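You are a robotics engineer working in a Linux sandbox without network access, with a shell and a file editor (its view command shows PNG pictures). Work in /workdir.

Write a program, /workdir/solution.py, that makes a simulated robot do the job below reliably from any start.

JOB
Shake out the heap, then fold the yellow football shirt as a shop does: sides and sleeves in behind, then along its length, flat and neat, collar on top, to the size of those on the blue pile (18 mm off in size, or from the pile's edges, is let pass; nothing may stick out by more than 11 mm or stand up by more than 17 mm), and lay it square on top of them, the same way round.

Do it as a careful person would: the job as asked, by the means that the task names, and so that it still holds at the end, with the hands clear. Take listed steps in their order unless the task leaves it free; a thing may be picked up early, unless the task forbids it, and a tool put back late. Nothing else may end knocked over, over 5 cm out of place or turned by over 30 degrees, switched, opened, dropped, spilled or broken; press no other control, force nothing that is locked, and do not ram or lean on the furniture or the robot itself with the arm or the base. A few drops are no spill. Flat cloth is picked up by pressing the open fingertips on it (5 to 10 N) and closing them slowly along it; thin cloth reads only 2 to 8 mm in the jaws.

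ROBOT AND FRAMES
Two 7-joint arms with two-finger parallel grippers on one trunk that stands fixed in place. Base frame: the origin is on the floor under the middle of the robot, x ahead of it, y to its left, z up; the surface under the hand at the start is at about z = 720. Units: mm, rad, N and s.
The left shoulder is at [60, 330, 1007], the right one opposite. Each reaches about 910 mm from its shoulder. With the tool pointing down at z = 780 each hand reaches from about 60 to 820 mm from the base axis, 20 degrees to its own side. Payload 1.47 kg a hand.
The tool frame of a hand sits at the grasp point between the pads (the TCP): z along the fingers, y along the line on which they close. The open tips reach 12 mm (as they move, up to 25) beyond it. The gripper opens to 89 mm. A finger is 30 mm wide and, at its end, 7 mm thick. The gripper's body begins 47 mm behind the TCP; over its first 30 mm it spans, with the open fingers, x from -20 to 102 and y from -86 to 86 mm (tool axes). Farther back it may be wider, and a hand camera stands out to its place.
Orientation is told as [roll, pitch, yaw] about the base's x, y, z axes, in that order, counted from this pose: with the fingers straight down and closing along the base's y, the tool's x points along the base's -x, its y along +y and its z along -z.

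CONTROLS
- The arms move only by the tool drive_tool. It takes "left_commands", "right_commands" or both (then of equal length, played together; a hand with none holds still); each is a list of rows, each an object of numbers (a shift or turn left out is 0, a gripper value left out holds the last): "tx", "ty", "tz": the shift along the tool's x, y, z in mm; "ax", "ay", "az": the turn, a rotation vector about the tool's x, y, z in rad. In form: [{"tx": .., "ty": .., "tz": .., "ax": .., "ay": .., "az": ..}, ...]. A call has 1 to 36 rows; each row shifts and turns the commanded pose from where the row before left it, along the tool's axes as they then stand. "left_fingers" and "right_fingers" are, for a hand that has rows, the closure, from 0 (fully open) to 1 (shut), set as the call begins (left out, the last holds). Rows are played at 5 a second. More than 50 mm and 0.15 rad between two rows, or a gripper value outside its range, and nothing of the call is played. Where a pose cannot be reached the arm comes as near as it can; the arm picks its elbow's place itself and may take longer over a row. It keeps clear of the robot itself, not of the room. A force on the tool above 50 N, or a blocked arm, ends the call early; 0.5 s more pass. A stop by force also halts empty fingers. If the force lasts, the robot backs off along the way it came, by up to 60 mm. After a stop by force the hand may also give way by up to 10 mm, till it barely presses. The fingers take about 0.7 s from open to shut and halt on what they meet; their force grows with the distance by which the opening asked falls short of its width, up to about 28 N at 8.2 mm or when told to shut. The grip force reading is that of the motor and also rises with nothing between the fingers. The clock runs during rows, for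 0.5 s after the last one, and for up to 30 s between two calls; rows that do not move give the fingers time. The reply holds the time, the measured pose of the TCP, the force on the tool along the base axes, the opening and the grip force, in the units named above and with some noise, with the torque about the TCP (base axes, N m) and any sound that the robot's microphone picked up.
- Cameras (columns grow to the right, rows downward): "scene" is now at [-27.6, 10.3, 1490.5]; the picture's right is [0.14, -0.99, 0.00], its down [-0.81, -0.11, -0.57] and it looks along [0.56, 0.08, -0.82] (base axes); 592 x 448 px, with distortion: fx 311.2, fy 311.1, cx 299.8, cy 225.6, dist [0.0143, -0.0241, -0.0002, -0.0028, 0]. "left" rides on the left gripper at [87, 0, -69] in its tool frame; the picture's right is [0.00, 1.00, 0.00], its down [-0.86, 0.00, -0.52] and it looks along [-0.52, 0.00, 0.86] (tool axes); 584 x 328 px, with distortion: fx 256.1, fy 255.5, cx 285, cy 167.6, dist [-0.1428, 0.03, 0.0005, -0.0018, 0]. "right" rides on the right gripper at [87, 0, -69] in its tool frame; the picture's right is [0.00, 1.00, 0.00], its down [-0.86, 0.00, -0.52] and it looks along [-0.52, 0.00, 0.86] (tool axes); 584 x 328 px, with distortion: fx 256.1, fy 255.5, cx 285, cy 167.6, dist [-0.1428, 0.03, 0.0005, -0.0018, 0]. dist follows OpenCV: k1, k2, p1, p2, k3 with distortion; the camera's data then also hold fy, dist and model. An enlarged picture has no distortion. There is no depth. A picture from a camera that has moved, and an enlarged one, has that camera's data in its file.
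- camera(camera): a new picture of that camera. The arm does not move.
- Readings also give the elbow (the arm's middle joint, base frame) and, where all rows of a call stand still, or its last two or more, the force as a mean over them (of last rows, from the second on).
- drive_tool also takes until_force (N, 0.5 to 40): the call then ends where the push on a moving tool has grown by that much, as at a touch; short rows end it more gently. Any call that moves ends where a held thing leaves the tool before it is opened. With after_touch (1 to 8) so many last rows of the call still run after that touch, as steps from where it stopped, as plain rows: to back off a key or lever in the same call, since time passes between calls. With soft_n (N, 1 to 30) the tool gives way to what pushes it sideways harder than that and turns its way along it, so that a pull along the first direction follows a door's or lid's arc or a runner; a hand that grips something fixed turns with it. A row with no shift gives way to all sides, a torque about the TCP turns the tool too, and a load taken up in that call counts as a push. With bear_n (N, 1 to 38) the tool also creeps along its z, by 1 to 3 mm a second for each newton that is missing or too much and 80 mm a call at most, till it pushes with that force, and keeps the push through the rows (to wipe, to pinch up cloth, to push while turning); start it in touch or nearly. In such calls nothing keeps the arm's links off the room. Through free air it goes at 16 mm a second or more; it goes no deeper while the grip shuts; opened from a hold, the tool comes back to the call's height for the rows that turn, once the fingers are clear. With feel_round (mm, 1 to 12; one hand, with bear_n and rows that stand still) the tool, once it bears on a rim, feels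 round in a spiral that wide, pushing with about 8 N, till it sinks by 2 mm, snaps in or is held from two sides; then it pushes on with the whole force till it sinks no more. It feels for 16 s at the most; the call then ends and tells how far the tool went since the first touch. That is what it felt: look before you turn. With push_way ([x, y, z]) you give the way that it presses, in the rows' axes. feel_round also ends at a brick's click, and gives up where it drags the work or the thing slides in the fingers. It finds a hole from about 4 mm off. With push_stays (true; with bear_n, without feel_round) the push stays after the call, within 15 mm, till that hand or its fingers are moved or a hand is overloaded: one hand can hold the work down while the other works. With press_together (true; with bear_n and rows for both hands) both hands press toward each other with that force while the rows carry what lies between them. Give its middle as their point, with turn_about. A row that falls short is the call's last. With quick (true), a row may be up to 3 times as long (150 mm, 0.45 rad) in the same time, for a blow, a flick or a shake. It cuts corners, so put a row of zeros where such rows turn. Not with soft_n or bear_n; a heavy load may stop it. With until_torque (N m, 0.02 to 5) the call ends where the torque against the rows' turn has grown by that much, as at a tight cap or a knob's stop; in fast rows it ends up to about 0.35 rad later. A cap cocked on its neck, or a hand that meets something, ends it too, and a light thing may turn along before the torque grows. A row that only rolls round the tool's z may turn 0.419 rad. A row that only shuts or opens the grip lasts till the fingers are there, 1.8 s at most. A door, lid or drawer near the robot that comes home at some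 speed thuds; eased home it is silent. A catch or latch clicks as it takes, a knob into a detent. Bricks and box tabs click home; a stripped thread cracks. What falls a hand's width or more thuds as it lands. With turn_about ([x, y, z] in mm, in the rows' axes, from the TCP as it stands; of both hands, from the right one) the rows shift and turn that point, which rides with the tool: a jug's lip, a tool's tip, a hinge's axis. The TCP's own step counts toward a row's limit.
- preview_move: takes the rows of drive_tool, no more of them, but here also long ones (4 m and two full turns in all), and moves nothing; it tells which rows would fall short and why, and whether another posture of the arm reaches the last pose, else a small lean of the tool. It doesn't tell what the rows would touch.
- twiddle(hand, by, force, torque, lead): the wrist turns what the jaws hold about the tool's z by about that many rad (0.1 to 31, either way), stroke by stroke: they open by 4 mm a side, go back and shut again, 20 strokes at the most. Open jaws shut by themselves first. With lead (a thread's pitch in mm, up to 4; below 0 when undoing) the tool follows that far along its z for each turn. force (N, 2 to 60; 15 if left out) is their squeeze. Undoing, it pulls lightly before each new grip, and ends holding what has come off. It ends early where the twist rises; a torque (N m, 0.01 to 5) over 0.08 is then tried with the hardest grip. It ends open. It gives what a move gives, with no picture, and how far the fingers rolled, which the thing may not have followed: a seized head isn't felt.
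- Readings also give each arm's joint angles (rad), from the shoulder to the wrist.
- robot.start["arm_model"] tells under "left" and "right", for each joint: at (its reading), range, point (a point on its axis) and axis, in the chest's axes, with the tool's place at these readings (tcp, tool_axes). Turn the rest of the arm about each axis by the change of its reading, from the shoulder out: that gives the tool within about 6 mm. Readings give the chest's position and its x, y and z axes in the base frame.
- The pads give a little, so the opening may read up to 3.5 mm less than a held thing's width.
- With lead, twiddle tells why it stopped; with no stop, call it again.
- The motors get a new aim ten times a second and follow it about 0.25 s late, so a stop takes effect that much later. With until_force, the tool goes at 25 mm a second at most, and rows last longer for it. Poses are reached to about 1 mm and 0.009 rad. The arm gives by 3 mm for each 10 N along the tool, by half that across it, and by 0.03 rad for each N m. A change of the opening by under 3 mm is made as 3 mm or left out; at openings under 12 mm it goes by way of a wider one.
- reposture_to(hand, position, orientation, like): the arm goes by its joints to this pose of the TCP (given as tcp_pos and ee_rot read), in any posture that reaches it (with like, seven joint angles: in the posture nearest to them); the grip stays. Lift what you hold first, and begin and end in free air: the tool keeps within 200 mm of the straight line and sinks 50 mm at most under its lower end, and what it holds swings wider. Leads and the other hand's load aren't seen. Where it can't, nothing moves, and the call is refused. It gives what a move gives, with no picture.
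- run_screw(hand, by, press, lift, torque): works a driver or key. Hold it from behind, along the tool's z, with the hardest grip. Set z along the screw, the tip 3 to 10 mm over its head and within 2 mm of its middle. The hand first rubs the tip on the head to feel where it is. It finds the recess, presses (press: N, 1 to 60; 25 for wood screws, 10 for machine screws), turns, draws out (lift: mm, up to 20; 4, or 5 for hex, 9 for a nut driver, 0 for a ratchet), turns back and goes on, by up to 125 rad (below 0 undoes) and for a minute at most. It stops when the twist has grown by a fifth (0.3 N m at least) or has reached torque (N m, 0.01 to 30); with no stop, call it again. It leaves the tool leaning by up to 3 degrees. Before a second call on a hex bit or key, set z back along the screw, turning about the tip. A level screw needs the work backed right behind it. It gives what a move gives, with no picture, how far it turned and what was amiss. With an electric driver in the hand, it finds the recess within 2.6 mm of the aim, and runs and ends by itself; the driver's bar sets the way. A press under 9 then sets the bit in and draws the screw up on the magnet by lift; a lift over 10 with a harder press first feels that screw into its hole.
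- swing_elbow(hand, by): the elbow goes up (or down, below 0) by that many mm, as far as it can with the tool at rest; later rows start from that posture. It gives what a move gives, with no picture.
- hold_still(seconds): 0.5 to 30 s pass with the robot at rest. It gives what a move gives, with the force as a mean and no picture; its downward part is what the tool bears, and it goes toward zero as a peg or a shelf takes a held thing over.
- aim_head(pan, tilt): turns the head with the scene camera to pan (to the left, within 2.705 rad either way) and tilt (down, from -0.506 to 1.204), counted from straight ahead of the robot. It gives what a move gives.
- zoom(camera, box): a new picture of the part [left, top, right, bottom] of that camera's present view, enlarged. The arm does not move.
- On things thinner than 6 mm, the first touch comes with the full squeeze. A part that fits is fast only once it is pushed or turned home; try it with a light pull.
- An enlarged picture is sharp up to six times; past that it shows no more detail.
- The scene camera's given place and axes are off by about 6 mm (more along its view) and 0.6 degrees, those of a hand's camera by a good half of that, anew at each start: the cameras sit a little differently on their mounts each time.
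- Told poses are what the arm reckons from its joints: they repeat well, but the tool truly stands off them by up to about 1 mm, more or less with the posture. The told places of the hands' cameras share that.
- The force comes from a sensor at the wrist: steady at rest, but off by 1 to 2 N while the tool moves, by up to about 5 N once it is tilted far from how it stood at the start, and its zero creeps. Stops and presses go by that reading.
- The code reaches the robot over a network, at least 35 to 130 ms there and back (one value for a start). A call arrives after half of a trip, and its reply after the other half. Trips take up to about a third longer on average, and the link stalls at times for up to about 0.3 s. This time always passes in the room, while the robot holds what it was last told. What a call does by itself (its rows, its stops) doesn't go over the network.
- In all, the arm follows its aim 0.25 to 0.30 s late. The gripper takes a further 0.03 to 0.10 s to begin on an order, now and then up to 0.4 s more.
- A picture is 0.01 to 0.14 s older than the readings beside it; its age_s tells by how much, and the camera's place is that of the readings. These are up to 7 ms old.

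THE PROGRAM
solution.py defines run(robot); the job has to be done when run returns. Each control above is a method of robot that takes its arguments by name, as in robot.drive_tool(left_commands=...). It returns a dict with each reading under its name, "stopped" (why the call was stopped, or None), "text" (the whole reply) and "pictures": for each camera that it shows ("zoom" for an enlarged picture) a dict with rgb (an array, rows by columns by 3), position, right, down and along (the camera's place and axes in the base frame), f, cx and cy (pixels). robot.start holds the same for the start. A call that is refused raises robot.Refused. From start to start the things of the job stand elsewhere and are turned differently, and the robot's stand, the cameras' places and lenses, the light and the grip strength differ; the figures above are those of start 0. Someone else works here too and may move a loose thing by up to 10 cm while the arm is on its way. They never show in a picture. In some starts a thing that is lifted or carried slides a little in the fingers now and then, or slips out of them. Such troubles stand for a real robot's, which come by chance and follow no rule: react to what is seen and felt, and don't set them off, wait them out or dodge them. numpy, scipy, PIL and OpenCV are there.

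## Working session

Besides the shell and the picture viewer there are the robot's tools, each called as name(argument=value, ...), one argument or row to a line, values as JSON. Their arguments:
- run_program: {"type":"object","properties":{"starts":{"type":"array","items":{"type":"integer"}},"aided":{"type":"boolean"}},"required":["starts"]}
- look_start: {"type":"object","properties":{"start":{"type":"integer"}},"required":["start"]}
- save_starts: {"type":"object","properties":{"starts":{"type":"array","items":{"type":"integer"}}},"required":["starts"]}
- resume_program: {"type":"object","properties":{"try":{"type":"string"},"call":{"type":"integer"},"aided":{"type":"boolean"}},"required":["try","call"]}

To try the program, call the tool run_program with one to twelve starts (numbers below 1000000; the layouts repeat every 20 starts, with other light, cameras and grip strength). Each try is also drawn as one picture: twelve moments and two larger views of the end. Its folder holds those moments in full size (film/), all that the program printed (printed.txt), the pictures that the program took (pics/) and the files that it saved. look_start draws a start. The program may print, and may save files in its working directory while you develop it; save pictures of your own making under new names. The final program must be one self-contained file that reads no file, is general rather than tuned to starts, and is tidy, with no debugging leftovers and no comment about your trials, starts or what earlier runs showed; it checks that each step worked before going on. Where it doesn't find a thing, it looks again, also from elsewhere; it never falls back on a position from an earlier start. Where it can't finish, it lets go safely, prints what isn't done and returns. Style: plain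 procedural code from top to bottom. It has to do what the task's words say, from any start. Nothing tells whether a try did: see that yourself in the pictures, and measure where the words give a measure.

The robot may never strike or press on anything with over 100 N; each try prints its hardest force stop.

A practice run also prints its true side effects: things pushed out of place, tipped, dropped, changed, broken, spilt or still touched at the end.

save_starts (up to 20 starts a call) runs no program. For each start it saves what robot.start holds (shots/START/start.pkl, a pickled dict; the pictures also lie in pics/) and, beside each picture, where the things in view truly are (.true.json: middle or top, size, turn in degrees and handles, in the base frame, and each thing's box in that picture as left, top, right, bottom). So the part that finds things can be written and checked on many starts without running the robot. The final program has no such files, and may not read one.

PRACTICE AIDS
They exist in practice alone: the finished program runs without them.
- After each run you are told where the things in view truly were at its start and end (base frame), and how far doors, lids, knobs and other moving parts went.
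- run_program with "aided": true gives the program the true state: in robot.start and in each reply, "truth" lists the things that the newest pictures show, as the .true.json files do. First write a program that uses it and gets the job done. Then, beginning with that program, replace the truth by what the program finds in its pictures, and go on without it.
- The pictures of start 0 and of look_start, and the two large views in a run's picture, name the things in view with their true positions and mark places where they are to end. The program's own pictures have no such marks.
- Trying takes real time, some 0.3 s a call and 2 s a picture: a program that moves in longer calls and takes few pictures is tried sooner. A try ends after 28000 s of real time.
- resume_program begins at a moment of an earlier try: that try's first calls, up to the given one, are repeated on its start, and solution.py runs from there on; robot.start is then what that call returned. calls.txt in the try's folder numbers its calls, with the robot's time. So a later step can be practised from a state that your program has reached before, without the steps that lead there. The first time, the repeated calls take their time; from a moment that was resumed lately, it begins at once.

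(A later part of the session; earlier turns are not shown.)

```bash
cd /workdir; ls; ls dev; wc -l dev/*.py; ls -d runs/* 2>/dev/null | tail -12
```

```text
__pycache__
dev
pics
runs
shots
solution.py
start0
a_motion.py
b_vision.py
back.py
base.py
build.sh
c_spread.py
d_fold.py
dbg.py
e20.py
e21.py
e22.py
e23.py
e24.py
e25.py
e26.py
e37.py
e38.py
e39.py
fit_dev.py
judge.py
kin.py
lim.py
mock.py
mockall.py
old
pinches.py
prim.py
rows.py
sheet.py
show.sh
util.py
  222 dev/a_motion.py
  216 dev/b_vision.py
   58 dev/back.py
  178 dev/base.py
  182 dev/c_spread.py
  104 dev/d_fold.py
   78 dev/dbg.py
   38 dev/e20.py
   48 dev/e21.py
   50 dev/e22.py
   47 dev/e23.py
   20 dev/e24.py
   41 dev/e25.py
   29 dev/e26.py
    1 dev/e37.py
    9 dev/e38.py
   38 dev/e39.py
   75 dev/fit_dev.py
   56 dev/judge.py
   32 dev/kin.py
    1 dev/lim.py
  105 dev/mock.py
   14 dev/mockall.py
   14 dev/pinches.py
   80 dev/prim.py
   15 dev/rows.py
   14 dev/sheet.py
   32 dev/util.py
 1797 total
runs/036_start0
runs/037_start0
runs/038_start0
runs/039_start0
runs/040_start1
runs/040_start13
runs/040_start14
runs/040_start17
runs/040_start3
runs/040_start4
runs/040_start5
runs/040_start9
```

```bash
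cd /workdir/dev; cat a_motion.py b_vision.py
```

```text
"""Shakes out a yellow shirt, folds it as a shop does and lays it on the blue pile."""
import cv2
import numpy as np
from scipy import ndimage
from scipy.spatial.transform import Rotation as Rot

HANDS = ("left", "right")
SIDE = {"left": 1, "right": -1}
SHOULDER = {h: np.array([60.0, 330.0 * SIDE[h], 1007.0]) for h in HANDS}
DOWN = np.diag([-1.0, 1.0, -1.0])
FINGERTIP = 26.0
TABLE, PILE_TOP = 720.0, 761.0
PILE_SIZE = (215.0, 244.0)
# The flat shirt: offset from its middle line, and distance from the hem.
HEM, SLEEVE, COLLAR = (167, 0), (260, 355), (57, 474)
HALF = np.array([(0, 0), HEM, (170, 283), (210, 268), SLEEVE, (152, 424), COLLAR, (0, 457)], float)
OUTLINE = np.vstack([HALF, HALF[-2:0:-1] * [-1, 1]])
S = {}


# ---------------------------------------------------------------- moving

def unit(v):
    v = np.asarray(v, float)
    return v / max(np.linalg.norm(v), 1e-9)


def heading(angle):
    return np.array([np.cos(angle), np.sin(angle)])


def bearing(v):
    return np.arctan2(v[1], v[0])


def across(a):
    return np.array([a[1], -a[0]])


def call(name, **args):
    reply = getattr(S["robot"], name)(**args)
    if "left_tcp_pos" in reply:
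        S["last"] = reply
    dbg_call(name, args, reply)  #DBG
    return reply


def tcp(h):
    return np.array(S["last"][h + "_tcp_pos"], float)


def frame(h):
    return Rot.from_euler("xyz", S["last"][h + "_ee_rot"]).as_matrix() @ DOWN


def aim(h):
    """The pose that the hand was last told to take, as far as it is known."""
    p, R = S["aim"].get(h, (tcp(h), frame(h)))
    return (p, R) if np.linalg.norm(p - tcp(h)) < 12 else (tcp(h), frame(h))


def tips(h):
    p, R = aim(h)
    return p + FINGERTIP * R[:, 2]


def tool(yaw, lean=(0, 0, 0)):
    return (Rot.from_rotvec(lean) * Rot.from_euler("z", yaw)).as_matrix() @ DOWN


def split(R, near):
    """An orientation as a yaw, near the given one, and a lean, which is a rotation vector."""
    hinge = np.cross([0, 0, -1.0], R[:, 2])
    lean = unit(hinge) * np.arctan2(np.linalg.norm(hinge), -R[2, 2])
    yaw = bearing((Rot.from_rotvec(-lean).as_matrix() @ R @ DOWN)[:, 0])
    return near + (yaw - near + np.pi) % (2 * np.pi) - np.pi, lean


def yaw_and_lean(h):
    return split(aim(h)[1], SIDE[h] * (S["last"][h + "_joint angles"][6] + 2.7))


def wrist_toward(way):
    """The lean that moves the wrist that way, by an angle equal to the vector's length."""
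    return np.array([-way[1], way[0], 0.0])


def lean_for(h, tip, hinge=None, base=(0, 0, 0)):
    """The least lean (about the hinge, if given) beyond the base with which the fingertips reach the point."""
    over = -SIDE[h] * tip[1]
    crowded = np.clip((440 - tip[0]) / 180, 0, 1) * np.clip((over - 40) / 140, 0, 1)
    out = unit((tip - SHOULDER[h])[:2] - [550 * crowded, 0])
    hinge = across(out) if hinge is None else hinge * (1 if hinge @ across(out) >= 0 else -1)
    wanted = crowded * np.clip((over - 70) / 420, 0, 0.8) * (hinge @ across(out))
    angles = np.arange(-30, 75) * 0.02
    leans = np.outer(angles, [*hinge, 0]) + base
    z = Rot.from_rotvec(leans).apply([0, 0, -1.0])
    wrist = tip - (247 + FINGERTIP) * z - SHOULDER[h]
    along = (wrist * z).sum(1)
    reach = np.hypot(along, np.linalg.norm(wrist - along[:, None] * z, axis=1) - 76)
    return leans[np.argmin(np.maximum(np.abs(reach - 407) - 222, 0) + 10 * np.abs(angles - wanted))]


def play(paths, fingers=None, **options):
    """Drives the hands along equally long lists of poses, one row for each pose."""
    for i in range(0, len(next(iter(paths.values()))), 36):
        args = {h + "_fingers": float(closure) for h, closure in (fingers or {}).items()}
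        for h, path in paths.items():
            p, R = aim(h)
            args[h + "_commands"] = []
            for q, Q in path[i:i + 36]:
                row = (*(R.T @ (q - p)), *Rot.from_matrix(R.T @ Q).as_rotvec())
                args[h + "_commands"].append(dict(zip(("tx", "ty", "tz", "ax", "ay", "az"), map(float, row))))
                p, R = q, Q
        reply = call("drive_tool", **args, **options)
        for h, path in paths.items():
            S["aim"][h] = path[i:i + 36][-1]
            if reply["stopped"] or "bear_n" in options or "out of reach" in reply["text"]:
                del S["aim"][h]
        if reply["stopped"]:
            return False
    return True


def move(*legs, step=45.0, fingers=None, **options):
    """Each leg maps a hand to (fingertip place, yaw, lean). With no yaw it is kept; with no lean it suits the reach."""
    quick = step > 45
    now = {h: (tips(h), *yaw_and_lean(h)) for leg in legs for h in leg}
    paths = {h: [] for h in now}
    for leg in legs:
        goal, rows = dict(now), 1
        for h, given in leg.items():
            p, yaw, lean = (*given, None, None)[:3]
            p = np.array(p, float)
            goal[h] = (p, now[h][1] if yaw is None else yaw, lean_for(h, p) if lean is None else np.array(lean, float))
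            shift, turn, tilt = (np.linalg.norm(b - a) for a, b in zip(now[h], goal[h]))
            rows = max(rows, int(np.ceil(max(shift / step, (turn + tilt) / (0.3 if quick else 0.13)) - 1e-6)))
        for h in now:
            for k in range(1, rows + 1):
                p, yaw, lean = (a + (b - a) * k / rows for a, b in zip(now[h], goal[h]))
                R = tool(yaw, lean)
                paths[h].append((p - FINGERTIP * R[:, 2], R))
        now = goal
    return play(paths, fingers, **({"quick": True} if quick else {}), **options)


def stay(hands, rows=1, fingers=None, **options):
    return play({h: [aim(h)] * rows for h in hands}, fingers, **options)


def shifted(hands, shift):
    return {h: (tips(h) + shift,) for h in hands}


def pair(middle, z, width, angle, yaws, tilt=0.0):
    """Both hands on a level line; at angle 0 it runs along y, and the hands turn with it.

    Hands that are close together lean apart; a tilt leans both wrists back, square to the line."""
    goals = {}
    for h in HANDS:
        outward = SIDE[h] * heading(angle + np.pi / 2)
        tip = np.array([*(middle + width / 2 * outward), z])
        base = wrist_toward(max(190 - width, 0) / 400 * outward - tilt * heading(angle))
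        goals[h] = (tip, yaws[h] + angle, lean_for(h, tip, base=base))
    return goals


def jaw_yaw(way, near):
    """The yaw nearest to the given one at which the jaws close along that way."""
    return near + (bearing(way) - near) % np.pi - np.pi / 2


def holds(hands):
    return all(1.0 < S["last"][h + "_opening"] < 25 for h in hands)


def pinch(spots, closure=0.62, z=TABLE, tilt=(0, 0)):
    """Presses the open fingertips on the cloth at each hand's (place, yaw), shuts them along it and tries the hold.

    A tilt moves the wrists that way, so that the finger on that side stands lower."""
    middle, poses = np.mean([p for p, _ in spots.values()], 0), {}
    for h, (p, yaw) in spots.items():
        apart = wrist_toward(max(95 - np.linalg.norm(p - middle), 0) / 200 * unit(p - middle))
        lean = lean_for(h, np.array([*p, z]), heading(yaw + np.pi / 2), apart)
        poses[h] = split(Rot.from_rotvec(wrist_toward(tilt)).as_matrix() @ tool(yaw, lean), yaw)

    def above(height):
        return {h: ([*spots[h][0], z + height + 20 * np.sin(np.linalg.norm(lean))], yaw, lean) for h, (yaw, lean) in poses.items()}

    if move(above(140), above(60), step=110, fingers={h: closure for h in spots}) and move(above(9), step=26):
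        stay(spots, 4, bear_n=6)
        stay(spots, 2, {h: 1 for h in spots}, bear_n=6)
        log('shut', [S["last"][h + "_opening"] for h in spots], [tips(h) for h in spots], [poses[h][1] for h in spots])  #DBG
        if holds(spots) and move({h: (tips(h) + [0, 0, 22], *poses[h]) for h in spots}) and holds(spots):
            return True
    log('MISSED', [S["last"][h + "_opening"] for h in spots])  #DBG
    release(spots, closure)
    return False


def release(hands, closure=0.62):
    stay(hands, 1, {h: closure for h in hands})
    move({h: (tips(h) - 90 * aim(h)[1][:, 2], None, yaw_and_lean(h)[1]) for h in hands})


def put_down():
    """Lowers whatever the hands still hold onto the table, and lets go of it."""
    log('PUT DOWN', [S["last"][h + "_opening"] for h in HANDS], [tips(h) for h in HANDS])  #DBG
    if any(holds([h]) and tips(h)[2] > 860 for h in HANDS):
        yaws = {h: yaw_and_lean(h)[0] for h in HANDS}
        width = np.clip(np.linalg.norm(tips("left") - tips("right")), 180, 300)
        move({h: ([*tips(h)[:2], max(tips(h)[2], 1200)],) for h in HANDS},
             *(pair([470, 200], z, width, 0, yaws) for z in (1200, 800)))
    release(HANDS)


def pull():
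    """How hard the cloth draws the two hands toward each other."""
    force = np.subtract(S["last"]["right_ft_force"], S["last"]["left_ft_force"])
    return force @ unit(tips("left") - tips("right"))


# ---------------------------------------------------------------- seeing

CELL = 2.0
GRID = np.array([900.0, 720.0]) - CELL * np.stack(np.mgrid[:400, :680], -1)
ON_TABLE = (GRID[..., 0] > 150) & (GRID[..., 0] < 772) & (GRID[..., 1] > -580) & (GRID[..., 1] < 645)


def project(pic, points):
    d = np.asarray(points, float) - pic["position"]
    z = np.maximum(d @ pic["along"], 1.0)
    x, y = np.clip(d @ pic["right"] / z, -2, 2), np.clip(d @ pic["down"] / z, -2, 2)
    if pic.get("dist") is not None:
        k1, k2, p1, p2, k3 = pic["dist"]
        r2 = x * x + y * y
        k = 1 + r2 * (k1 + r2 * (k2 + r2 * k3))
        x, y = x * k + 2 * p1 * x * y + p2 * (r2 + 2 * x * x), y * k + p1 * (r2 + 2 * y * y) + 2 * p2 * x * y
    return np.stack([pic["f"] * x + pic["cx"], pic.get("fy", pic["f"]) * y + pic["cy"]], -1)


def sample(pic, points):
    """The picture's colours at an array of points in the room; black where it doesn't show them."""
    uv = project(pic, points).astype(np.float32)
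    return cv2.remap(cv2.GaussianBlur(pic["rgb"].astype(np.float32), (0, 0), 0.7), uv[..., 0], uv[..., 1], cv2.INTER_LINEAR)


def top_view(pic, z):
    return sample(pic, np.dstack([GRID, np.full(GRID.shape[:2], z)]))


def colours(pic, view):
    """Masks of the yellow and the blue in a view, judged against the colour of the table."""
    table = top_view(pic, TABLE)[ON_TABLE]
    table = table[table[:, 0] > 0]
    grey = table[(table[:, 2] > 0.6 * table[:, 0]) & (table[:, 2] < 1.3 * table[:, 0])]
    r, g, b = np.moveaxis(view / (np.median(grey, 0) if len(grey) else 150), -1, 0)
    return (b < 0.31 * (r + g)) & (g > 0.6 * r) & (r > 0.12), (b > 0.65 * (r + g)) & (b > 0.15)


def disc(radius):
    return cv2.getStructuringElement(cv2.MORPH_ELLIPSE, (2 * int(radius / CELL) + 1,) * 2)


def morph(mask, operation, radius):
    return cv2.morphologyEx(mask.astype(np.uint8), operation, disc(radius)) > 0


def largest(mask):
    labels, count = ndimage.label(mask)
    return labels == 1 + np.argmax(np.bincount(labels.ravel())[1:]) if count else mask


def hull(mask):
    out = np.zeros(mask.shape, np.uint8)
    if mask.any():
        cv2.fillConvexPoly(out, cv2.convexHull(cv2.findNonZero(mask.astype(np.uint8))), 1)
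    return out > 0


def shirt_in(yellow, blue):
    """Masks of the shirt and of the blue number on its front."""
    cloth = largest(morph(yellow, cv2.MORPH_OPEN, 2))
    pile = morph(morph(blue, cv2.MORPH_OPEN, 18), cv2.MORPH_DILATE, 14)
    number = morph(blue & ~pile & hull(cloth), cv2.MORPH_OPEN, 2)
    whole = cloth | morph(cloth | number, cv2.MORPH_CLOSE, 4) & morph(number, cv2.MORPH_DILATE, 6)
    return ndimage.binary_fill_holes(whole), number


def look(close=False, z=TABLE + 4):
    """Looks down on the table with the left hand's camera; gives the masks of the shirt and its number."""
    clear = {h: ([*tips(h)[:2], max(tips(h)[2], 840)],) for h in HANDS}
    if tips("right")[1] > 120:
        move({"right": ([tips("right")[0], 100, max(tips("right")[2], 840)],)})
        del clear["right"]
    move(clear, {"left": ([479, 270, 1306], np.pi, [0, -0.35, 0]), "right": ([380, -230, 1060], -np.pi / 2)},
         step=120, fingers={"left": 0})
    stay(["left"])
    if close:
        pic = call("zoom", camera="left", box=[120, 10, 470, 260])["pictures"]["zoom"]
    else:
        pic = call("camera", camera="left")["pictures"]["left"]
    yellow, blue = colours(pic, top_view(pic, z))
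    dbg_look(pic, z, shirt_in(yellow & ON_TABLE, blue)[0])  #DBG
    return shirt_in(yellow & ON_TABLE, blue)


def area(mask):
    return mask.sum() * CELL ** 2


def extreme(P, way):
    reach = P @ unit(way)
    return P[reach > reach.max() - 2.5].mean(0)


def inward(P, corner):
    return unit(P[np.linalg.norm(P - corner, axis=1) < 45].mean(0) - corner)


def far_corner(mask, origin):
    """A point of the outline that is both far from the origin and sharp."""
    filled = cv2.filter2D(mask.astype(np.float32), -1, disc(40) / np.float32(disc(40).sum()))
    edge = mask & ~ndimage.binary_erosion(mask)
    return GRID[edge][np.argmax(np.linalg.norm(GRID[edge] - origin, axis=1) - 250 * filled[edge])]


def spot(pose, u, v):
    """A pose is (origin, direction of the collar); u runs across the shirt and v along it."""
    return pose[0] + u * across(pose[1]) + v * pose[1]


def local(pose, P):
    return (P - pose[0]) @ across(pose[1]), (P - pose[0]) @ pose[1]


def sides(pose, P, spans):
    """The least and the greatest offset of the cloth at each distance from the hem."""
    u, v = local(pose, P)
    rows = [u[np.abs(v - s) < 3] for s in spans]
    return np.array([(r.min() - 0.5, r.max() + 0.5) if len(r) else (0, 0) for r in rows])


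def body_pose(P, a, length=200):
    """Middle of the hem and direction of the collar, from the straight sides of the body."""
    spans = np.arange(40, length + 1, 10)
    for _ in range(4):
        pose = (across(a) * np.median(P @ across(a)) + a * np.percentile(P @ a, 1), a)
        slope, shift = np.polyfit(spans, sides(pose, P, spans).mean(1), 1)
        pose = (spot(pose, shift, 0), unit(a + slope * across(a)))
        a = pose[1]
    u, v = local(pose, P)
    hem = np.median([v[np.abs(u - s) < 3].min(initial=99) for s in range(-80, 81, 10)]) - 0.5
    return spot(pose, 0, hem), a


def neck(pose, P):
    """Offset of the collar's middle, and the distance of its top from the hem."""
    Q = np.column_stack(local(pose, P))
    halves = [Q[np.abs(Q[:, 0] - side * 60) < 45] for side in (1, -1)]
    return np.mean([extreme(half, [0, 1]) if len(half) else (0, 0) for half in halves], 0) + [0, 1.5]


def misfit(mask, pose):
    """The greatest half width of a patch that lies in the mask or in the flat shirt's outline, but not in both."""
    flat = np.zeros(mask.shape, np.uint8)
    corners = (GRID[0, 0] - [spot(pose, u, v) for u, v in OUTLINE]) / CELL
    cv2.fillPoly(flat, [np.round(corners[:, ::-1]).astype(np.int32)], 1)
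    return CELL * ndimage.distance_transform_edt(mask != (flat > 0)).max()


def folded_corners(mask, ends):
    """Fits the shirt's outline, folded over the line between the two ends, to the mask.

    Gives the places of the corners that are at these ends, and of those that lie free."""
    line, cell = (ends["right"], unit(ends["left"] - ends["right"])), 7
    span = np.linalg.norm(ends["left"] - ends["right"])

    def cells(u, v):
        return np.round(np.stack([v, u], -1) / cell).astype(np.int32) + 20

    u, v = local(line, GRID[mask])
    seen = np.zeros((110, 130), bool)
    seen[tuple(np.clip(cells(-u, v), 0, [129, 109]).T[::-1])] = True
    rim = np.vstack([np.linspace(a, b, int(np.linalg.norm(b - a) / 40) + 1, endpoint=False)
                     for a, b in zip(OUTLINE, np.roll(OUTLINE, -1, 0))])
    fits = []
    for a, b in ((a, b) for a in rim[rim[:, 0] >= 0] for b in rim if abs(np.linalg.norm(b - a) - span) < 45):
        u, v = local((a, unit(b - a)), OUTLINE)
        shape = np.zeros(seen.shape, np.uint8)
        for side in (1, -1):
            cv2.fillPoly(shape, [cells(side * u, v)], 1)
        shape[:20] = 0
        shift = np.clip(np.round(np.argwhere(seen).mean(0) - np.argwhere(shape).mean(0)), -4, 4).astype(int)
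        moved = np.roll(shape > 0, shift, (0, 1))
        fits.append(((moved & seen).sum() / (moved | seen).sum(), a, b, shift * cell, shape))
    held, free = {}, {}
    log('fit', max([fit[0] for fit in fits] + [0]), span)  #DBG
    if not fits or max(fit[0] for fit in fits) < 0.78:
        return held, free
    a, b, shift, shape = max(fits, key=lambda fit: fit[0])[1:]
    for name, corner, way in (("sleeve", SLEEVE, (1, 0.25)), ("hem", HEM, (1, -1))):
        for side in (1, -1):
            p = np.multiply(corner, [side, 1])
            (u, u2), (v, v2) = local((a, unit(b - a)), np.array([p, p + 30 * unit(way) * [side, 1]]))
            place, ahead = (spot(line, -abs(i) - shift[0], j + shift[1]) for i, j in ((u, v), (u2, v2)))
            near = GRID[mask][np.linalg.norm(GRID[mask] - place, axis=1) < 70]
            if min(np.linalg.norm(p - a), np.linalg.norm(p - b)) < 70:
                held[name, side] = ends["right" if np.linalg.norm(p - a) < 70 else "left"]
            elif len(near) and not shape[tuple(cells(abs(u2), v2)[::-1])]:
                free[name, side] = extreme(near, ahead - place)
    return held, free


def fit_box(P, a):
    """Middle, direction and size of the rectangle round the points, with the direction near a."""
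    turn = np.radians(cv2.minAreaRect(P.astype(np.float32))[2])
    a = heading(bearing(a) + (turn - bearing(a) + np.pi / 4) % (np.pi / 2) - np.pi / 4)
    u, v = local((np.zeros(2), a), P)
    middle = spot((np.zeros(2), a), (u.min() + u.max()) / 2, (v.min() + v.max()) / 2)
    return (middle, a), np.ptp(u) + 1, np.ptp(v) + 1


def find_pile(pic):
    """Middle and direction of the blue pile, or None if the picture doesn't show all of it."""
    mask = largest(morph(colours(pic, top_view(pic, PILE_TOP - 4))[1] & ON_TABLE, cv2.MORPH_OPEN, 6))
    if area(mask) < 0.8 * np.prod(PILE_SIZE):
        return None
    return fit_box(GRID[mask], heading(0))[0]


def look_down(place):
    """A picture from straight above a place, by the right hand's camera."""
    move({"right": ([place[0] - 75, place[1], 1090], -np.pi, [0, -0.3, 0])}, step=120, fingers={"right": 0})
    stay(["right"])
    return call("camera", camera="right")["pictures"]["right"]
```

```bash
cd /workdir/dev; cat c_spread.py d_fold.py dbg.py lim.py build.sh show.sh rows.py
```

```text
# ---------------------------------------------------------------- shaking out

CAMERAS_AHEAD = {"left": np.pi, "right": -np.pi}
CAMERAS_INWARD = {"left": np.pi / 2, "right": -np.pi / 2}
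CAMERAS_LEFT = {"left": 1.5 * np.pi, "right": -np.pi / 2}
HANG = np.array([490.0, 160.0])


def shake(hands):
    up, down = shifted(hands, [0, 0, 0]), shifted(hands, [0, 0, -95])
    return move(down, down, up, up, down, down, up, step=100) and holds(hands)


def draw_out(mask, origin, depth):
    """Lifts the shirt by a corner far from the origin, shakes it and lays it out to the left."""
    P = GRID[mask]
    corner = far_corner(mask, origin)
    way = inward(P, corner)
    dbg_mark([corner])  #DBG
    if not pinch({"left": (corner + depth * way, jaw_yaw(way, 2.7))}):
        return False
    done = move(shifted(["left"], [0, 0, 140]), {"left": ([450, 110, 1230], np.pi)}, {"left": ([450, 90, 1390],)}, step=110)
    done = done and holds(["left"]) and shake(["left"])
    done = move({"left": ([450, 90, 1310],)}, {"left": ([450, 560, 765],)}, step=65) and done and holds(["left"])
    release(["left"], 0.45)
    return done


def corner_grips(P, ends, depth):
    """Places and yaws at which the jaws close across the corner that each hand is to take."""
    grips = {}
    for h, corner in ends.items():
        way = inward(P, corner)
        turn = (bearing(way) + SIDE[h] * np.pi / 2 + np.pi) % (2 * np.pi) - np.pi
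        most = bearing(corner - SHOULDER[h][:2]) + (5.6 if h == "left" else -0.6)
        grips[h] = (corner + depth * way, min(CAMERAS_LEFT[h] + np.clip(turn, -2, 2), most))
    return grips


def hang_up():
    """Lifts the pinched shirt, spreads it till it is taut and shakes it; gives the hands' distance, or 0."""
    width = min(np.linalg.norm(tips("left") - tips("right")) - 20, 470)
    if not (move(shifted(HANDS, [0, 0, 100]), pair(HANG, 1170, width, 0, CAMERAS_LEFT), step=80) and holds(HANDS)):
        return 0
    slack = pull()
    while pull() - slack < 4 and width < 566:
        width += 8 if pull() - slack > 2.5 else 20
        if not (move(pair(HANG, 1170, width, 0, CAMERAS_LEFT)) and holds(HANDS)):
            return 0
    log('taut', width, pull() - slack)  #DBG
    width -= 14
    return width if move(pair(HANG, 1170, width, 0, CAMERAS_LEFT)) and shake(HANDS) else 0


def lay_away(width):
    """Lays the hanging shirt down, drawing it away from the robot."""
    path = ((300, 1110), (300, 1060), (620, 790), (680, 740))
    return move(*(pair([x, 240], z, width - 6, 0, CAMERAS_LEFT) for x, z in path), step=60) and holds(HANDS)


def crosswise(y, height, width):
    return pair([HANG[0], y], TABLE + height, width, -np.pi / 2, CAMERAS_LEFT)


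def lay_crosswise(width):
    """Turns the shirt that hangs by its sleeves and lays it down to the left; the way back opens out the collar."""
    turn = [pair(HANG - [0, 200 * k], 1170 - 50 * k, width, -np.pi / 2 * k, CAMERAS_LEFT) for k in (0.25, 0.5, 0.75, 1)]
    path = ((-40, 350), (230, 125), (280, 88), (268, 50), (225, 12))
    return (move(*turn, step=40) and holds(HANDS)
            and move(*(crosswise(y, height, width) for y, height in path), step=35) and holds(HANDS))


def pull_shoulders(P, pose, depth):
    """Draws the shoulders away from the hem, which pulls out the ridge between the sleeves."""
    u, v = local(pose, P)
    angle = bearing(pose[1]) - np.pi / 2
    spots = {h: (spot(pose, SIDE[h] * 100, v[np.abs(u - SIDE[h] * 100) < 3].max(initial=0) - depth), CAMERAS_LEFT[h] - np.pi / 2 + angle)
             for h in HANDS}
    dbg_mark([s[0] for s in spots.values()])  #DBG
    if pinch(spots):
        start = min(local(pose, tips(h)[:2])[1] for h in HANDS)
        hem = np.clip(pose[0][1], -40, 0)
        path = ((max(385, start + 10), 45), (max(420, start + 15), 25), (max(436, start + 20), 8))
        move(*(crosswise(hem + v, height, 200) for v, height in path), step=18)
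        release(HANDS)


def by_side(a, b):
    return dict(zip(HANDS, sorted((a, b), key=lambda p: -p[1])))


def next_corners(mask):
    """In a shirt that was laid away from the robot: the two corners to take next, and whether both are sleeves."""
    P = GRID[mask]
    far_edge = P[P[:, 0] > min(620, P[:, 0].max() - 60)]
    ends = {h: extreme(far_edge, [0.4, SIDE[h]]) for h in HANDS}
    held, free = folded_corners(mask, ends)
    found = {**held, **free}
    log('held', list(held), 'free', list(free))  #DBG
    if len(held) == 2 and ("sleeve", 1) in found and ("sleeve", -1) in found:
        return by_side(found["sleeve", 1], found["sleeve", -1]), True
    for side in sorted((1, -1), key=lambda side: ("hem", side) not in held):
        if ("hem", side) in found and ("sleeve", -side) in found:
            return by_side(found["hem", side], found["sleeve", -side]), False
    third = far_corner(mask, (ends["left"] + ends["right"]) / 2 + [150, 0])
    return by_side(third, max(ends.values(), key=lambda p: np.linalg.norm(p - third))), False


def shake_out():
    """Turns the heap into a flat shirt, front down and collar to the left; gives its mask, or None."""
    state, origin, misses, pulls = "heap", None, 0, 0
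    state = S.pop('state', state)  #DBG
    for _ in range(30):
        mask, number = look(state == "crosswise")
        if area(mask) < 5000 or GRID[mask][:, 1].mean() < -110:
            if not fetch():
                return None
            state = "heap"
            continue
        P, depth, sleeves = GRID[mask], (13, 20, 9)[misses % 3], False
        log('state', state, 'area', area(mask), 'number', area(number))  #DBG
        if state == "drawn":
            right = far_corner(mask, extreme(P, [0, 1]))
            ends = by_side(far_corner(mask, right), right)
        elif state == "away":
            ends, sleeves = next_corners(mask)
        elif state == "crosswise":
            pose = body_pose(P, heading(np.pi / 2))
            body = np.ptp(sides(pose, P, range(40, 181, 20)), axis=1)
            log('crosswise', pose, body, neck(pose, P), 'misfit', misfit(mask, pose))  #DBG
            face_down = area(number) < 300
            if face_down and pose[1][1] > 0.9 and np.abs(body - 2 * HEM[0]).max() < 35 and neck(pose, P)[1] > 325:
                if misfit(mask, pose) < 14:
                    return mask
                if pulls < 3:
                    pull_shoulders(P, pose, (15, 20, 12)[pulls])
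                    pulls += 1
                    continue
            far = 1 if face_down else -1
            ends = {"left": extreme(P, [far, 0.2]), "right": extreme(P, [-far, -1.5])}
        if state == "heap" or misses > 2 or not within_reach(ends):
            drawn = draw_out(mask, P.mean(0) if origin is None else origin, depth)
            state, origin, misses = ("drawn", np.array([450, 560]), 0) if drawn else ("heap", P[len(P) * misses // 7 % len(P)], misses + 1)
            continue
        dbg_mark(ends.values())  #DBG
        if not pinch(corner_grips(P, ends, depth)):
            misses += 1
            continue
        width, origin, misses, pulls = hang_up(), None, 0, 0
        sleeves = sleeves and width > 480
        if width and (lay_crosswise(width) if sleeves else lay_away(width)):
            state = "crosswise" if sleeves else "away"
            release(HANDS)
        else:
            state = "heap"
            put_down()
    return None


def within_reach(ends):
    apart = ends["left"] - ends["right"]
    return (np.linalg.norm(apart) > 260 and apart[1] > 60
            and all(np.linalg.norm(p - SHOULDER[h][:2]) < 760 for h, p in ends.items()))


def fetch():
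    """Looks for the shirt on the right of the table and brings it back to the middle; tells whether it was seen."""
    move({"left": ([400, 380, 1100], np.pi)}, step=120)
    pic = look_down([500, -280])
    yellow, blue = colours(pic, top_view(pic, PILE_TOP))
    mask = shirt_in(yellow & ON_TABLE, blue)[0]
    if area(mask) < 5000:
        return False
    place = GRID[np.unravel_index(np.argmax(ndimage.distance_transform_edt(mask)), mask.shape)]
    move({"right": ([*place, 860], -np.pi)}, step=110, fingers={"right": 0.4})
    move({"right": ([*place, TABLE],)}, until_force=4)
    if pinch({"right": (place, -np.pi)}, 0.4, tips("right")[2]):
        move({"right": ([*place, 1250],)}, {"right": ([450, 80, 1250],)}, {"right": ([450, 110, 800],)}, step=70)
        release(["right"], 0.4)
    return True


# ---------------------------------------------------------------- folding

def arc(start, end, height, lift):
    """Points on the way of a corner that is folded over, ending at that height above the table."""
    for angle in np.linspace(0, np.pi, 9)[1:]:
        rise = max(lift * np.linalg.norm(end - start) / 2, 30) * np.sin(angle) + height * angle / np.pi
        yield start + (end - start) * (1 - np.cos(angle)) / 2, TABLE + max(rise, 14)


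def fold_side(side):
    """Folds the far (1) or the near (-1) side in, with its sleeve."""
    for extra in (0, 6, -3):
        P = GRID[look(True, TABLE + 5)[0]]
        pose = body_pose(P, heading(np.pi / 2))
        if side > 0:
            at_hem, at_sleeve = 94, 0.8 * neck(pose, P)[0] + 108
        else:
            far = sides(pose, P, [30, 60, 340, 380])[:, 1]
            at_hem, at_sleeve = far[:2].mean() - 185, (far[2:].mean() - 203 + neck(pose, P)[0] - 100) / 2
        tip = local(pose, extreme(P, side * across(pose[1]) + 0.2 * pose[1]))
        edge = sides(pose, P, [15, 20, 25])[:, (side + 1) // 2].mean()
        log('fold', side, 'tip', tip, 'edge', edge, 'line', at_hem, at_sleeve, 'neck', neck(pose, P))  #DBG
        angle = bearing(pose[1]) - np.pi / 2
        if pinch({"left": (spot(pose, tip[0] - side * (10 + extra), tip[1]), CAMERAS_INWARD["left"] + angle),
                  "right": (spot(pose, edge - side * (9 + extra), 18), CAMERAS_INWARD["right"] + angle)}, 0.7):
            sleeve = arc(tips("left")[:2], spot(pose, 2 * at_sleeve - tip[0] + side * (20 + extra), tip[1] + 2), 20 - 4 * side, 0.8)
            hem = arc(tips("right")[:2], spot(pose, 2 * at_hem - edge + side * (26 + extra), 21), 14, 0.8)
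            done = move(*({"left": ([*p, y],), "right": ([*q, z],)} for (p, y), (q, z) in zip(sleeve, hem)), step=25) and holds(HANDS)
            release(HANDS, 0.7)
            return done
    return False


def fold_half():
    """Folds the hem up to the shoulders."""
    for extra in (0, 6, -3):
        P = GRID[look(True, TABLE + 8)[0]]
        pose = body_pose(P, heading(np.pi / 2), 410)
        log('strip', sides(pose, P, np.arange(20, 460, 40)).T, neck(pose, P))  #DBG
        hem = sides(pose, P, [15, 20, 25]).mean(0)
        width, angle = np.ptp(hem) - 44, bearing(pose[1]) - np.pi
        start = spot(pose, hem.mean(), 13 + extra)
        if pinch(on_table(pair(start, TABLE, width, angle, CAMERAS_LEFT)), 0.6, tilt=-0.1 * pose[1]):
            end = spot(pose, sides(pose, P, [380, 400]).mean(), neck(pose, P)[1] - 36 - extra)
            done = move(*(pair(p, z, width + 6, angle, CAMERAS_LEFT) for p, z in arc(start, end, 26, 0.85)), step=30) and holds(HANDS)
            release(HANDS, 0.6)
            return done
    return False


def on_table(goals):
    return {h: (goal[0][:2], goal[1]) for h, goal in goals.items()}


def lay_on_pile(pile, width=140, bite=22, closure=0.42):
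    """Lifts the packet by its fold and lays it on the pile, drawing it toward the robot so that the collar comes up."""
    for extra in (0, 6, -3):
        pose, size, length = fit_box(GRID[look(True, TABLE + 14)[0]], heading(np.pi / 2))
        log('packet', pose, size, length)  #DBG
        start, end = bearing(pose[1]) - np.pi, bearing(pile[1])
        fold = spot(pose, 0, bite + extra - length / 2)
        if pinch(on_table(pair(fold, TABLE, width, start, CAMERAS_LEFT)), closure, tilt=-0.1 * pose[1]):
            break
    else:
        return False
    rise = [pair(fold + v * pose[1], z, width, start, CAMERAS_LEFT) for v, z in ((10, 780), (40, 860), (90, 940), (120, 1030))]
    here, there = fold + 120 * pose[1], spot(pile, 0, 105)
    carry = [pair(here + (there - here) * k, 1030, width, start + (end - start) * k, CAMERAS_LEFT) for k in np.linspace(0, 1, 7)[1:]]
    lower = [pair(spot(pile, 0, v), z, width, end, CAMERAS_LEFT, tilt)
             for v, z, tilt in ((105, 978, 0), (60, 961, 0), (10, 933, 0.1), (-33, 895, 0.2), (-68, 848, 0.35), (-88, 805, 0.5), (-94, 778, 0.5))]
    for legs in (rise, carry, lower):
        if not (move(*legs, step=28) and holds(HANDS)):
            put_down()
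            return False
        if legs is carry: dbg_closeup('hang', [*there, 900], 450, -0.3)  #DBG
    release(HANDS, 0.6)
    return True


def run(robot):
    S.update(robot=robot, last=robot.start, aim={})
    dbg_begin()  #DBG
    for _ in range(2):
        if shake_out() is None:
            print("not flat")
            return
        if fold_side(1) and fold_side(-1) and fold_half():
            break
    else:
        return
    finish()


def finish():
    move({"left": ([400, 380, 1100], np.pi)}, step=120)
    pile = find_pile(look_down([520, -290]))
    log('pile', pile)  #DBG
    pile = find_pile(look_down(pile[0]))
    log('pile', pile)  #DBG
    lay_on_pile(pile)
    move({"left": ([400, 250, 1000], np.pi)}, step=100)
    dbg_end(pile)  #DBG


import time, json, pickle
from PIL import Image
T0 = time.time()
LOG = open('log.txt', 'w')
def log(*a):
    import re
    with np.printoptions(precision=2, suppress=True, linewidth=200):
        s = ' '.join(str(x) for x in a).replace('np.float64', '').replace('array', '')
    print(re.sub(r'(\.\d\d\d)\d+', r'\1', s), file=LOG, flush=True)
def dbg_call(name, args, r):
    S['n'] = S.get('n', 0) + 1
    if 'left_tcp_pos' not in r:
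        log('  #%d' % S['n'], name, args)
    else:
        a = {k: (len(v) if 'commands' in k else v) for k, v in args.items()}
        log('  #%d t=%.1f r=%.0f' % (S['n'], r['time'], time.time() - T0), name, a, 'STOP ' + r['stopped'][:150] if r['stopped'] else '')
        for h in HANDS:
            if h + '_commands' in args or args.get('hand') == h:
                log('       ', h[0], r[h + '_tcp_pos'], r[h + '_ee_rot'], 'F', r[h + '_ft_force'], 'o', r[h + '_opening'], 'q', r[h + '_joint angles'], 'e', r[h + '_elbow'])
        extra = [l for l in r['text'].split('\n') if not l.startswith(('time', 'left_', 'right_', 'chest', 'head', 'stops so', 'left joints', 'right joints', 'taken', 'stopped'))]
        if extra: log('        TEXT', S['n'], extra)
        if 'out of reach' in r['text'] or 'blocked' in (r['stopped'] or ''): S['bad'] = S.get('bad', 0) + 1
        if S.get('bad', 0) > 8: raise RuntimeError('too many')
        if r['time'] - S.setdefault('t0', r['time']) > S.get('limit', 1e9): raise RuntimeError('time')
    if name in ('camera', 'zoom'):
        S.pop('truth', None)
        for t in r.get('truth', []) or []:
            if 'yellow' in t['name']:
                S['truth'] = t
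                log('        truth', t['own_corners'], 'neck', t['neck'], 'open', t['lies_open'], 'top', t['top_z'])
            elif 'blue' in t['name'] and t['centre'][2] > 745: S['blue'] = t
def dbg_begin():
    if 'left_tcp_pos' not in S['last']: call('hold_still', seconds=0.5)
X1, X0, Y1, Y0 = 820, 150, 660, -240
def dbg_px(p): return (int(round(Y1 - p[1])), int(round(X1 - p[0])))
def dbg_look(pic, z, mask):
    S['k'] = S.get('k', 0) + 1
    X, Y = np.meshgrid(np.arange(X1, X0, -1.0), np.arange(Y1, Y0, -1.0), indexing='ij')
    uv = project(pic, np.dstack([X, Y, np.full_like(X, z)])).astype(np.float32)
    im = cv2.remap(pic['rgb'], uv[..., 0], uv[..., 1], cv2.INTER_CUBIC)
    im = np.clip(im * (190.0 / max(20, np.median(im[100:600].max(2)))), 0, 255).astype(np.uint8)
    Image.fromarray(top_view(pic, z).astype(np.uint8)).save('v%02d.png' % S['k'])
    np.savez_compressed('k%02d.npz' % S['k'], mask=mask)
    for x in range(200, X1, 100):
        cv2.putText(im, str(x), (2, X1 - x + 4), 0, 0.4, (255, 0, 0), 1)
        for y in range(-200, Y1, 100):
            cv2.drawMarker(im, dbg_px((x, y)), (255, 0, 0), cv2.MARKER_CROSS, 5, 1); cv2.putText(im, str(y), (Y1 - y - 10, X1 - X0 - 3), 0, 0.4, (255, 0, 0), 1)
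    for p in GRID[mask & ~ndimage.binary_erosion(mask)][::3]: cv2.circle(im, dbg_px(p), 0, (0, 160, 0), -1)
    if 'truth' in S:
        for nm, p in zip('hhssn', S['truth']['own_corners'] + [S['truth']['neck']]):
            cv2.circle(im, dbg_px(p), 3, (0, 255, 255), -1); cv2.putText(im, nm, dbg_px(p), 0, 0.9, (0, 255, 255), 2)
    S['im'] = im
    Image.fromarray(im).save('m%02d.png' % S['k'])
    log('look', S['k'], 'call', S['n'], 't', S['last']['time'])
def dbg_mark(pts):
    if 'im' not in S: return
    for p in pts: cv2.drawMarker(S['im'], dbg_px(p), (255, 0, 255), cv2.MARKER_TILTED_CROSS, 16, 2)
    Image.fromarray(S['im']).save('m%02d.png' % S['k'])
def dbg_closeup(tag, target, size, pan=None, cam='scene'):
    if pan is not None: call('aim_head', pan=pan, tilt=0.9)
    pic = call('camera', camera=cam)['pictures'][cam]
    u, v = project(pic, np.array(target, float)); d = (np.array(target) - pic['position']) @ pic['along']
    H, W = pic['rgb'].shape[:2]
    w = min(size * pic['f'] / d / 2, W / 2); hh = w * H / W
    u = np.clip(u, w, W - w); v = np.clip(v, hh, H - hh)
    z = call('zoom', camera=cam, box=[int(u - w), int(v - hh), int(u + w), int(v + hh)])['pictures']['zoom']
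    Image.fromarray(z['rgb']).save('c_%s.png' % tag)
    return z
def dbg_end(pile):
    c = pile[0]; pics = []
    look_down(c)
    pics.append(dbg_closeup('top', [*c, 780], 560, None, 'right'))
    for dy in (70, -70):
        move({'right': ([c[0] - 75, max(c[1] + dy, -420), 1090], -np.pi, [0, -0.3, 0])}, step=120); stay(['right'])
        pics.append(dbg_closeup('top2', [*c, 780], 560, None, 'right'))
    pickle.dump((pile, S.get('blue'), S.get('truth'), pics), open('end.pkl', 'wb'))
    move({'right': ([250, -250, 1150], -np.pi / 2)}, step=120)
    dbg_closeup('end', [*c, 770], 420, -0.4)
S['limit']=560
#!/bin/bash
# build.sh [extra files]: development build with the debugging hooks
cd /workdir/dev; cat a_motion.py b_vision.py c_spread.py d_fold.py dbg.py "$@" > ../solution.py; python3 -m py_compile ../solution.py
#!/bin/bash
for r in "$@"; do for R in /workdir/runs/$r*; do echo "== $R"; grep -hE "^[^ ]|^ \[|TEXT|STOP${T:+|truth}" $R/log.txt | uniq | cut -c1-${W:-200}; tail -n 3 $R/printed.txt; done; done
import sys,glob
from PIL import Image, ImageDraw
# rows.py W COLS run...: every look of each run, one run after the other
w=int(sys.argv[1]); cols=int(sys.argv[2]); h=w*670//900
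rows=[]
for r in sys.argv[3:]:
    for d in sorted(glob.glob('/workdir/runs/'+r)):
        f=sorted(glob.glob(d+'/m[0-9]*.png'))
        rows+=[f[i:i+cols] for i in range(0,len(f),cols)]
W=Image.new('RGB',(w*cols,h*len(rows)))
for j,row in enumerate(rows):
    for i,f in enumerate(row):
        im=Image.open(f).convert('RGB').resize((w,h),Image.LANCZOS)
        ImageDraw.Draw(im).text((20,h-24),f.split('/')[-2][4:]+' '+f.split('/')[-1][1:3],fill=(255,0,0)); W.paste(im,(i*w,j*h))
W.save('/tmp/s.png')
```

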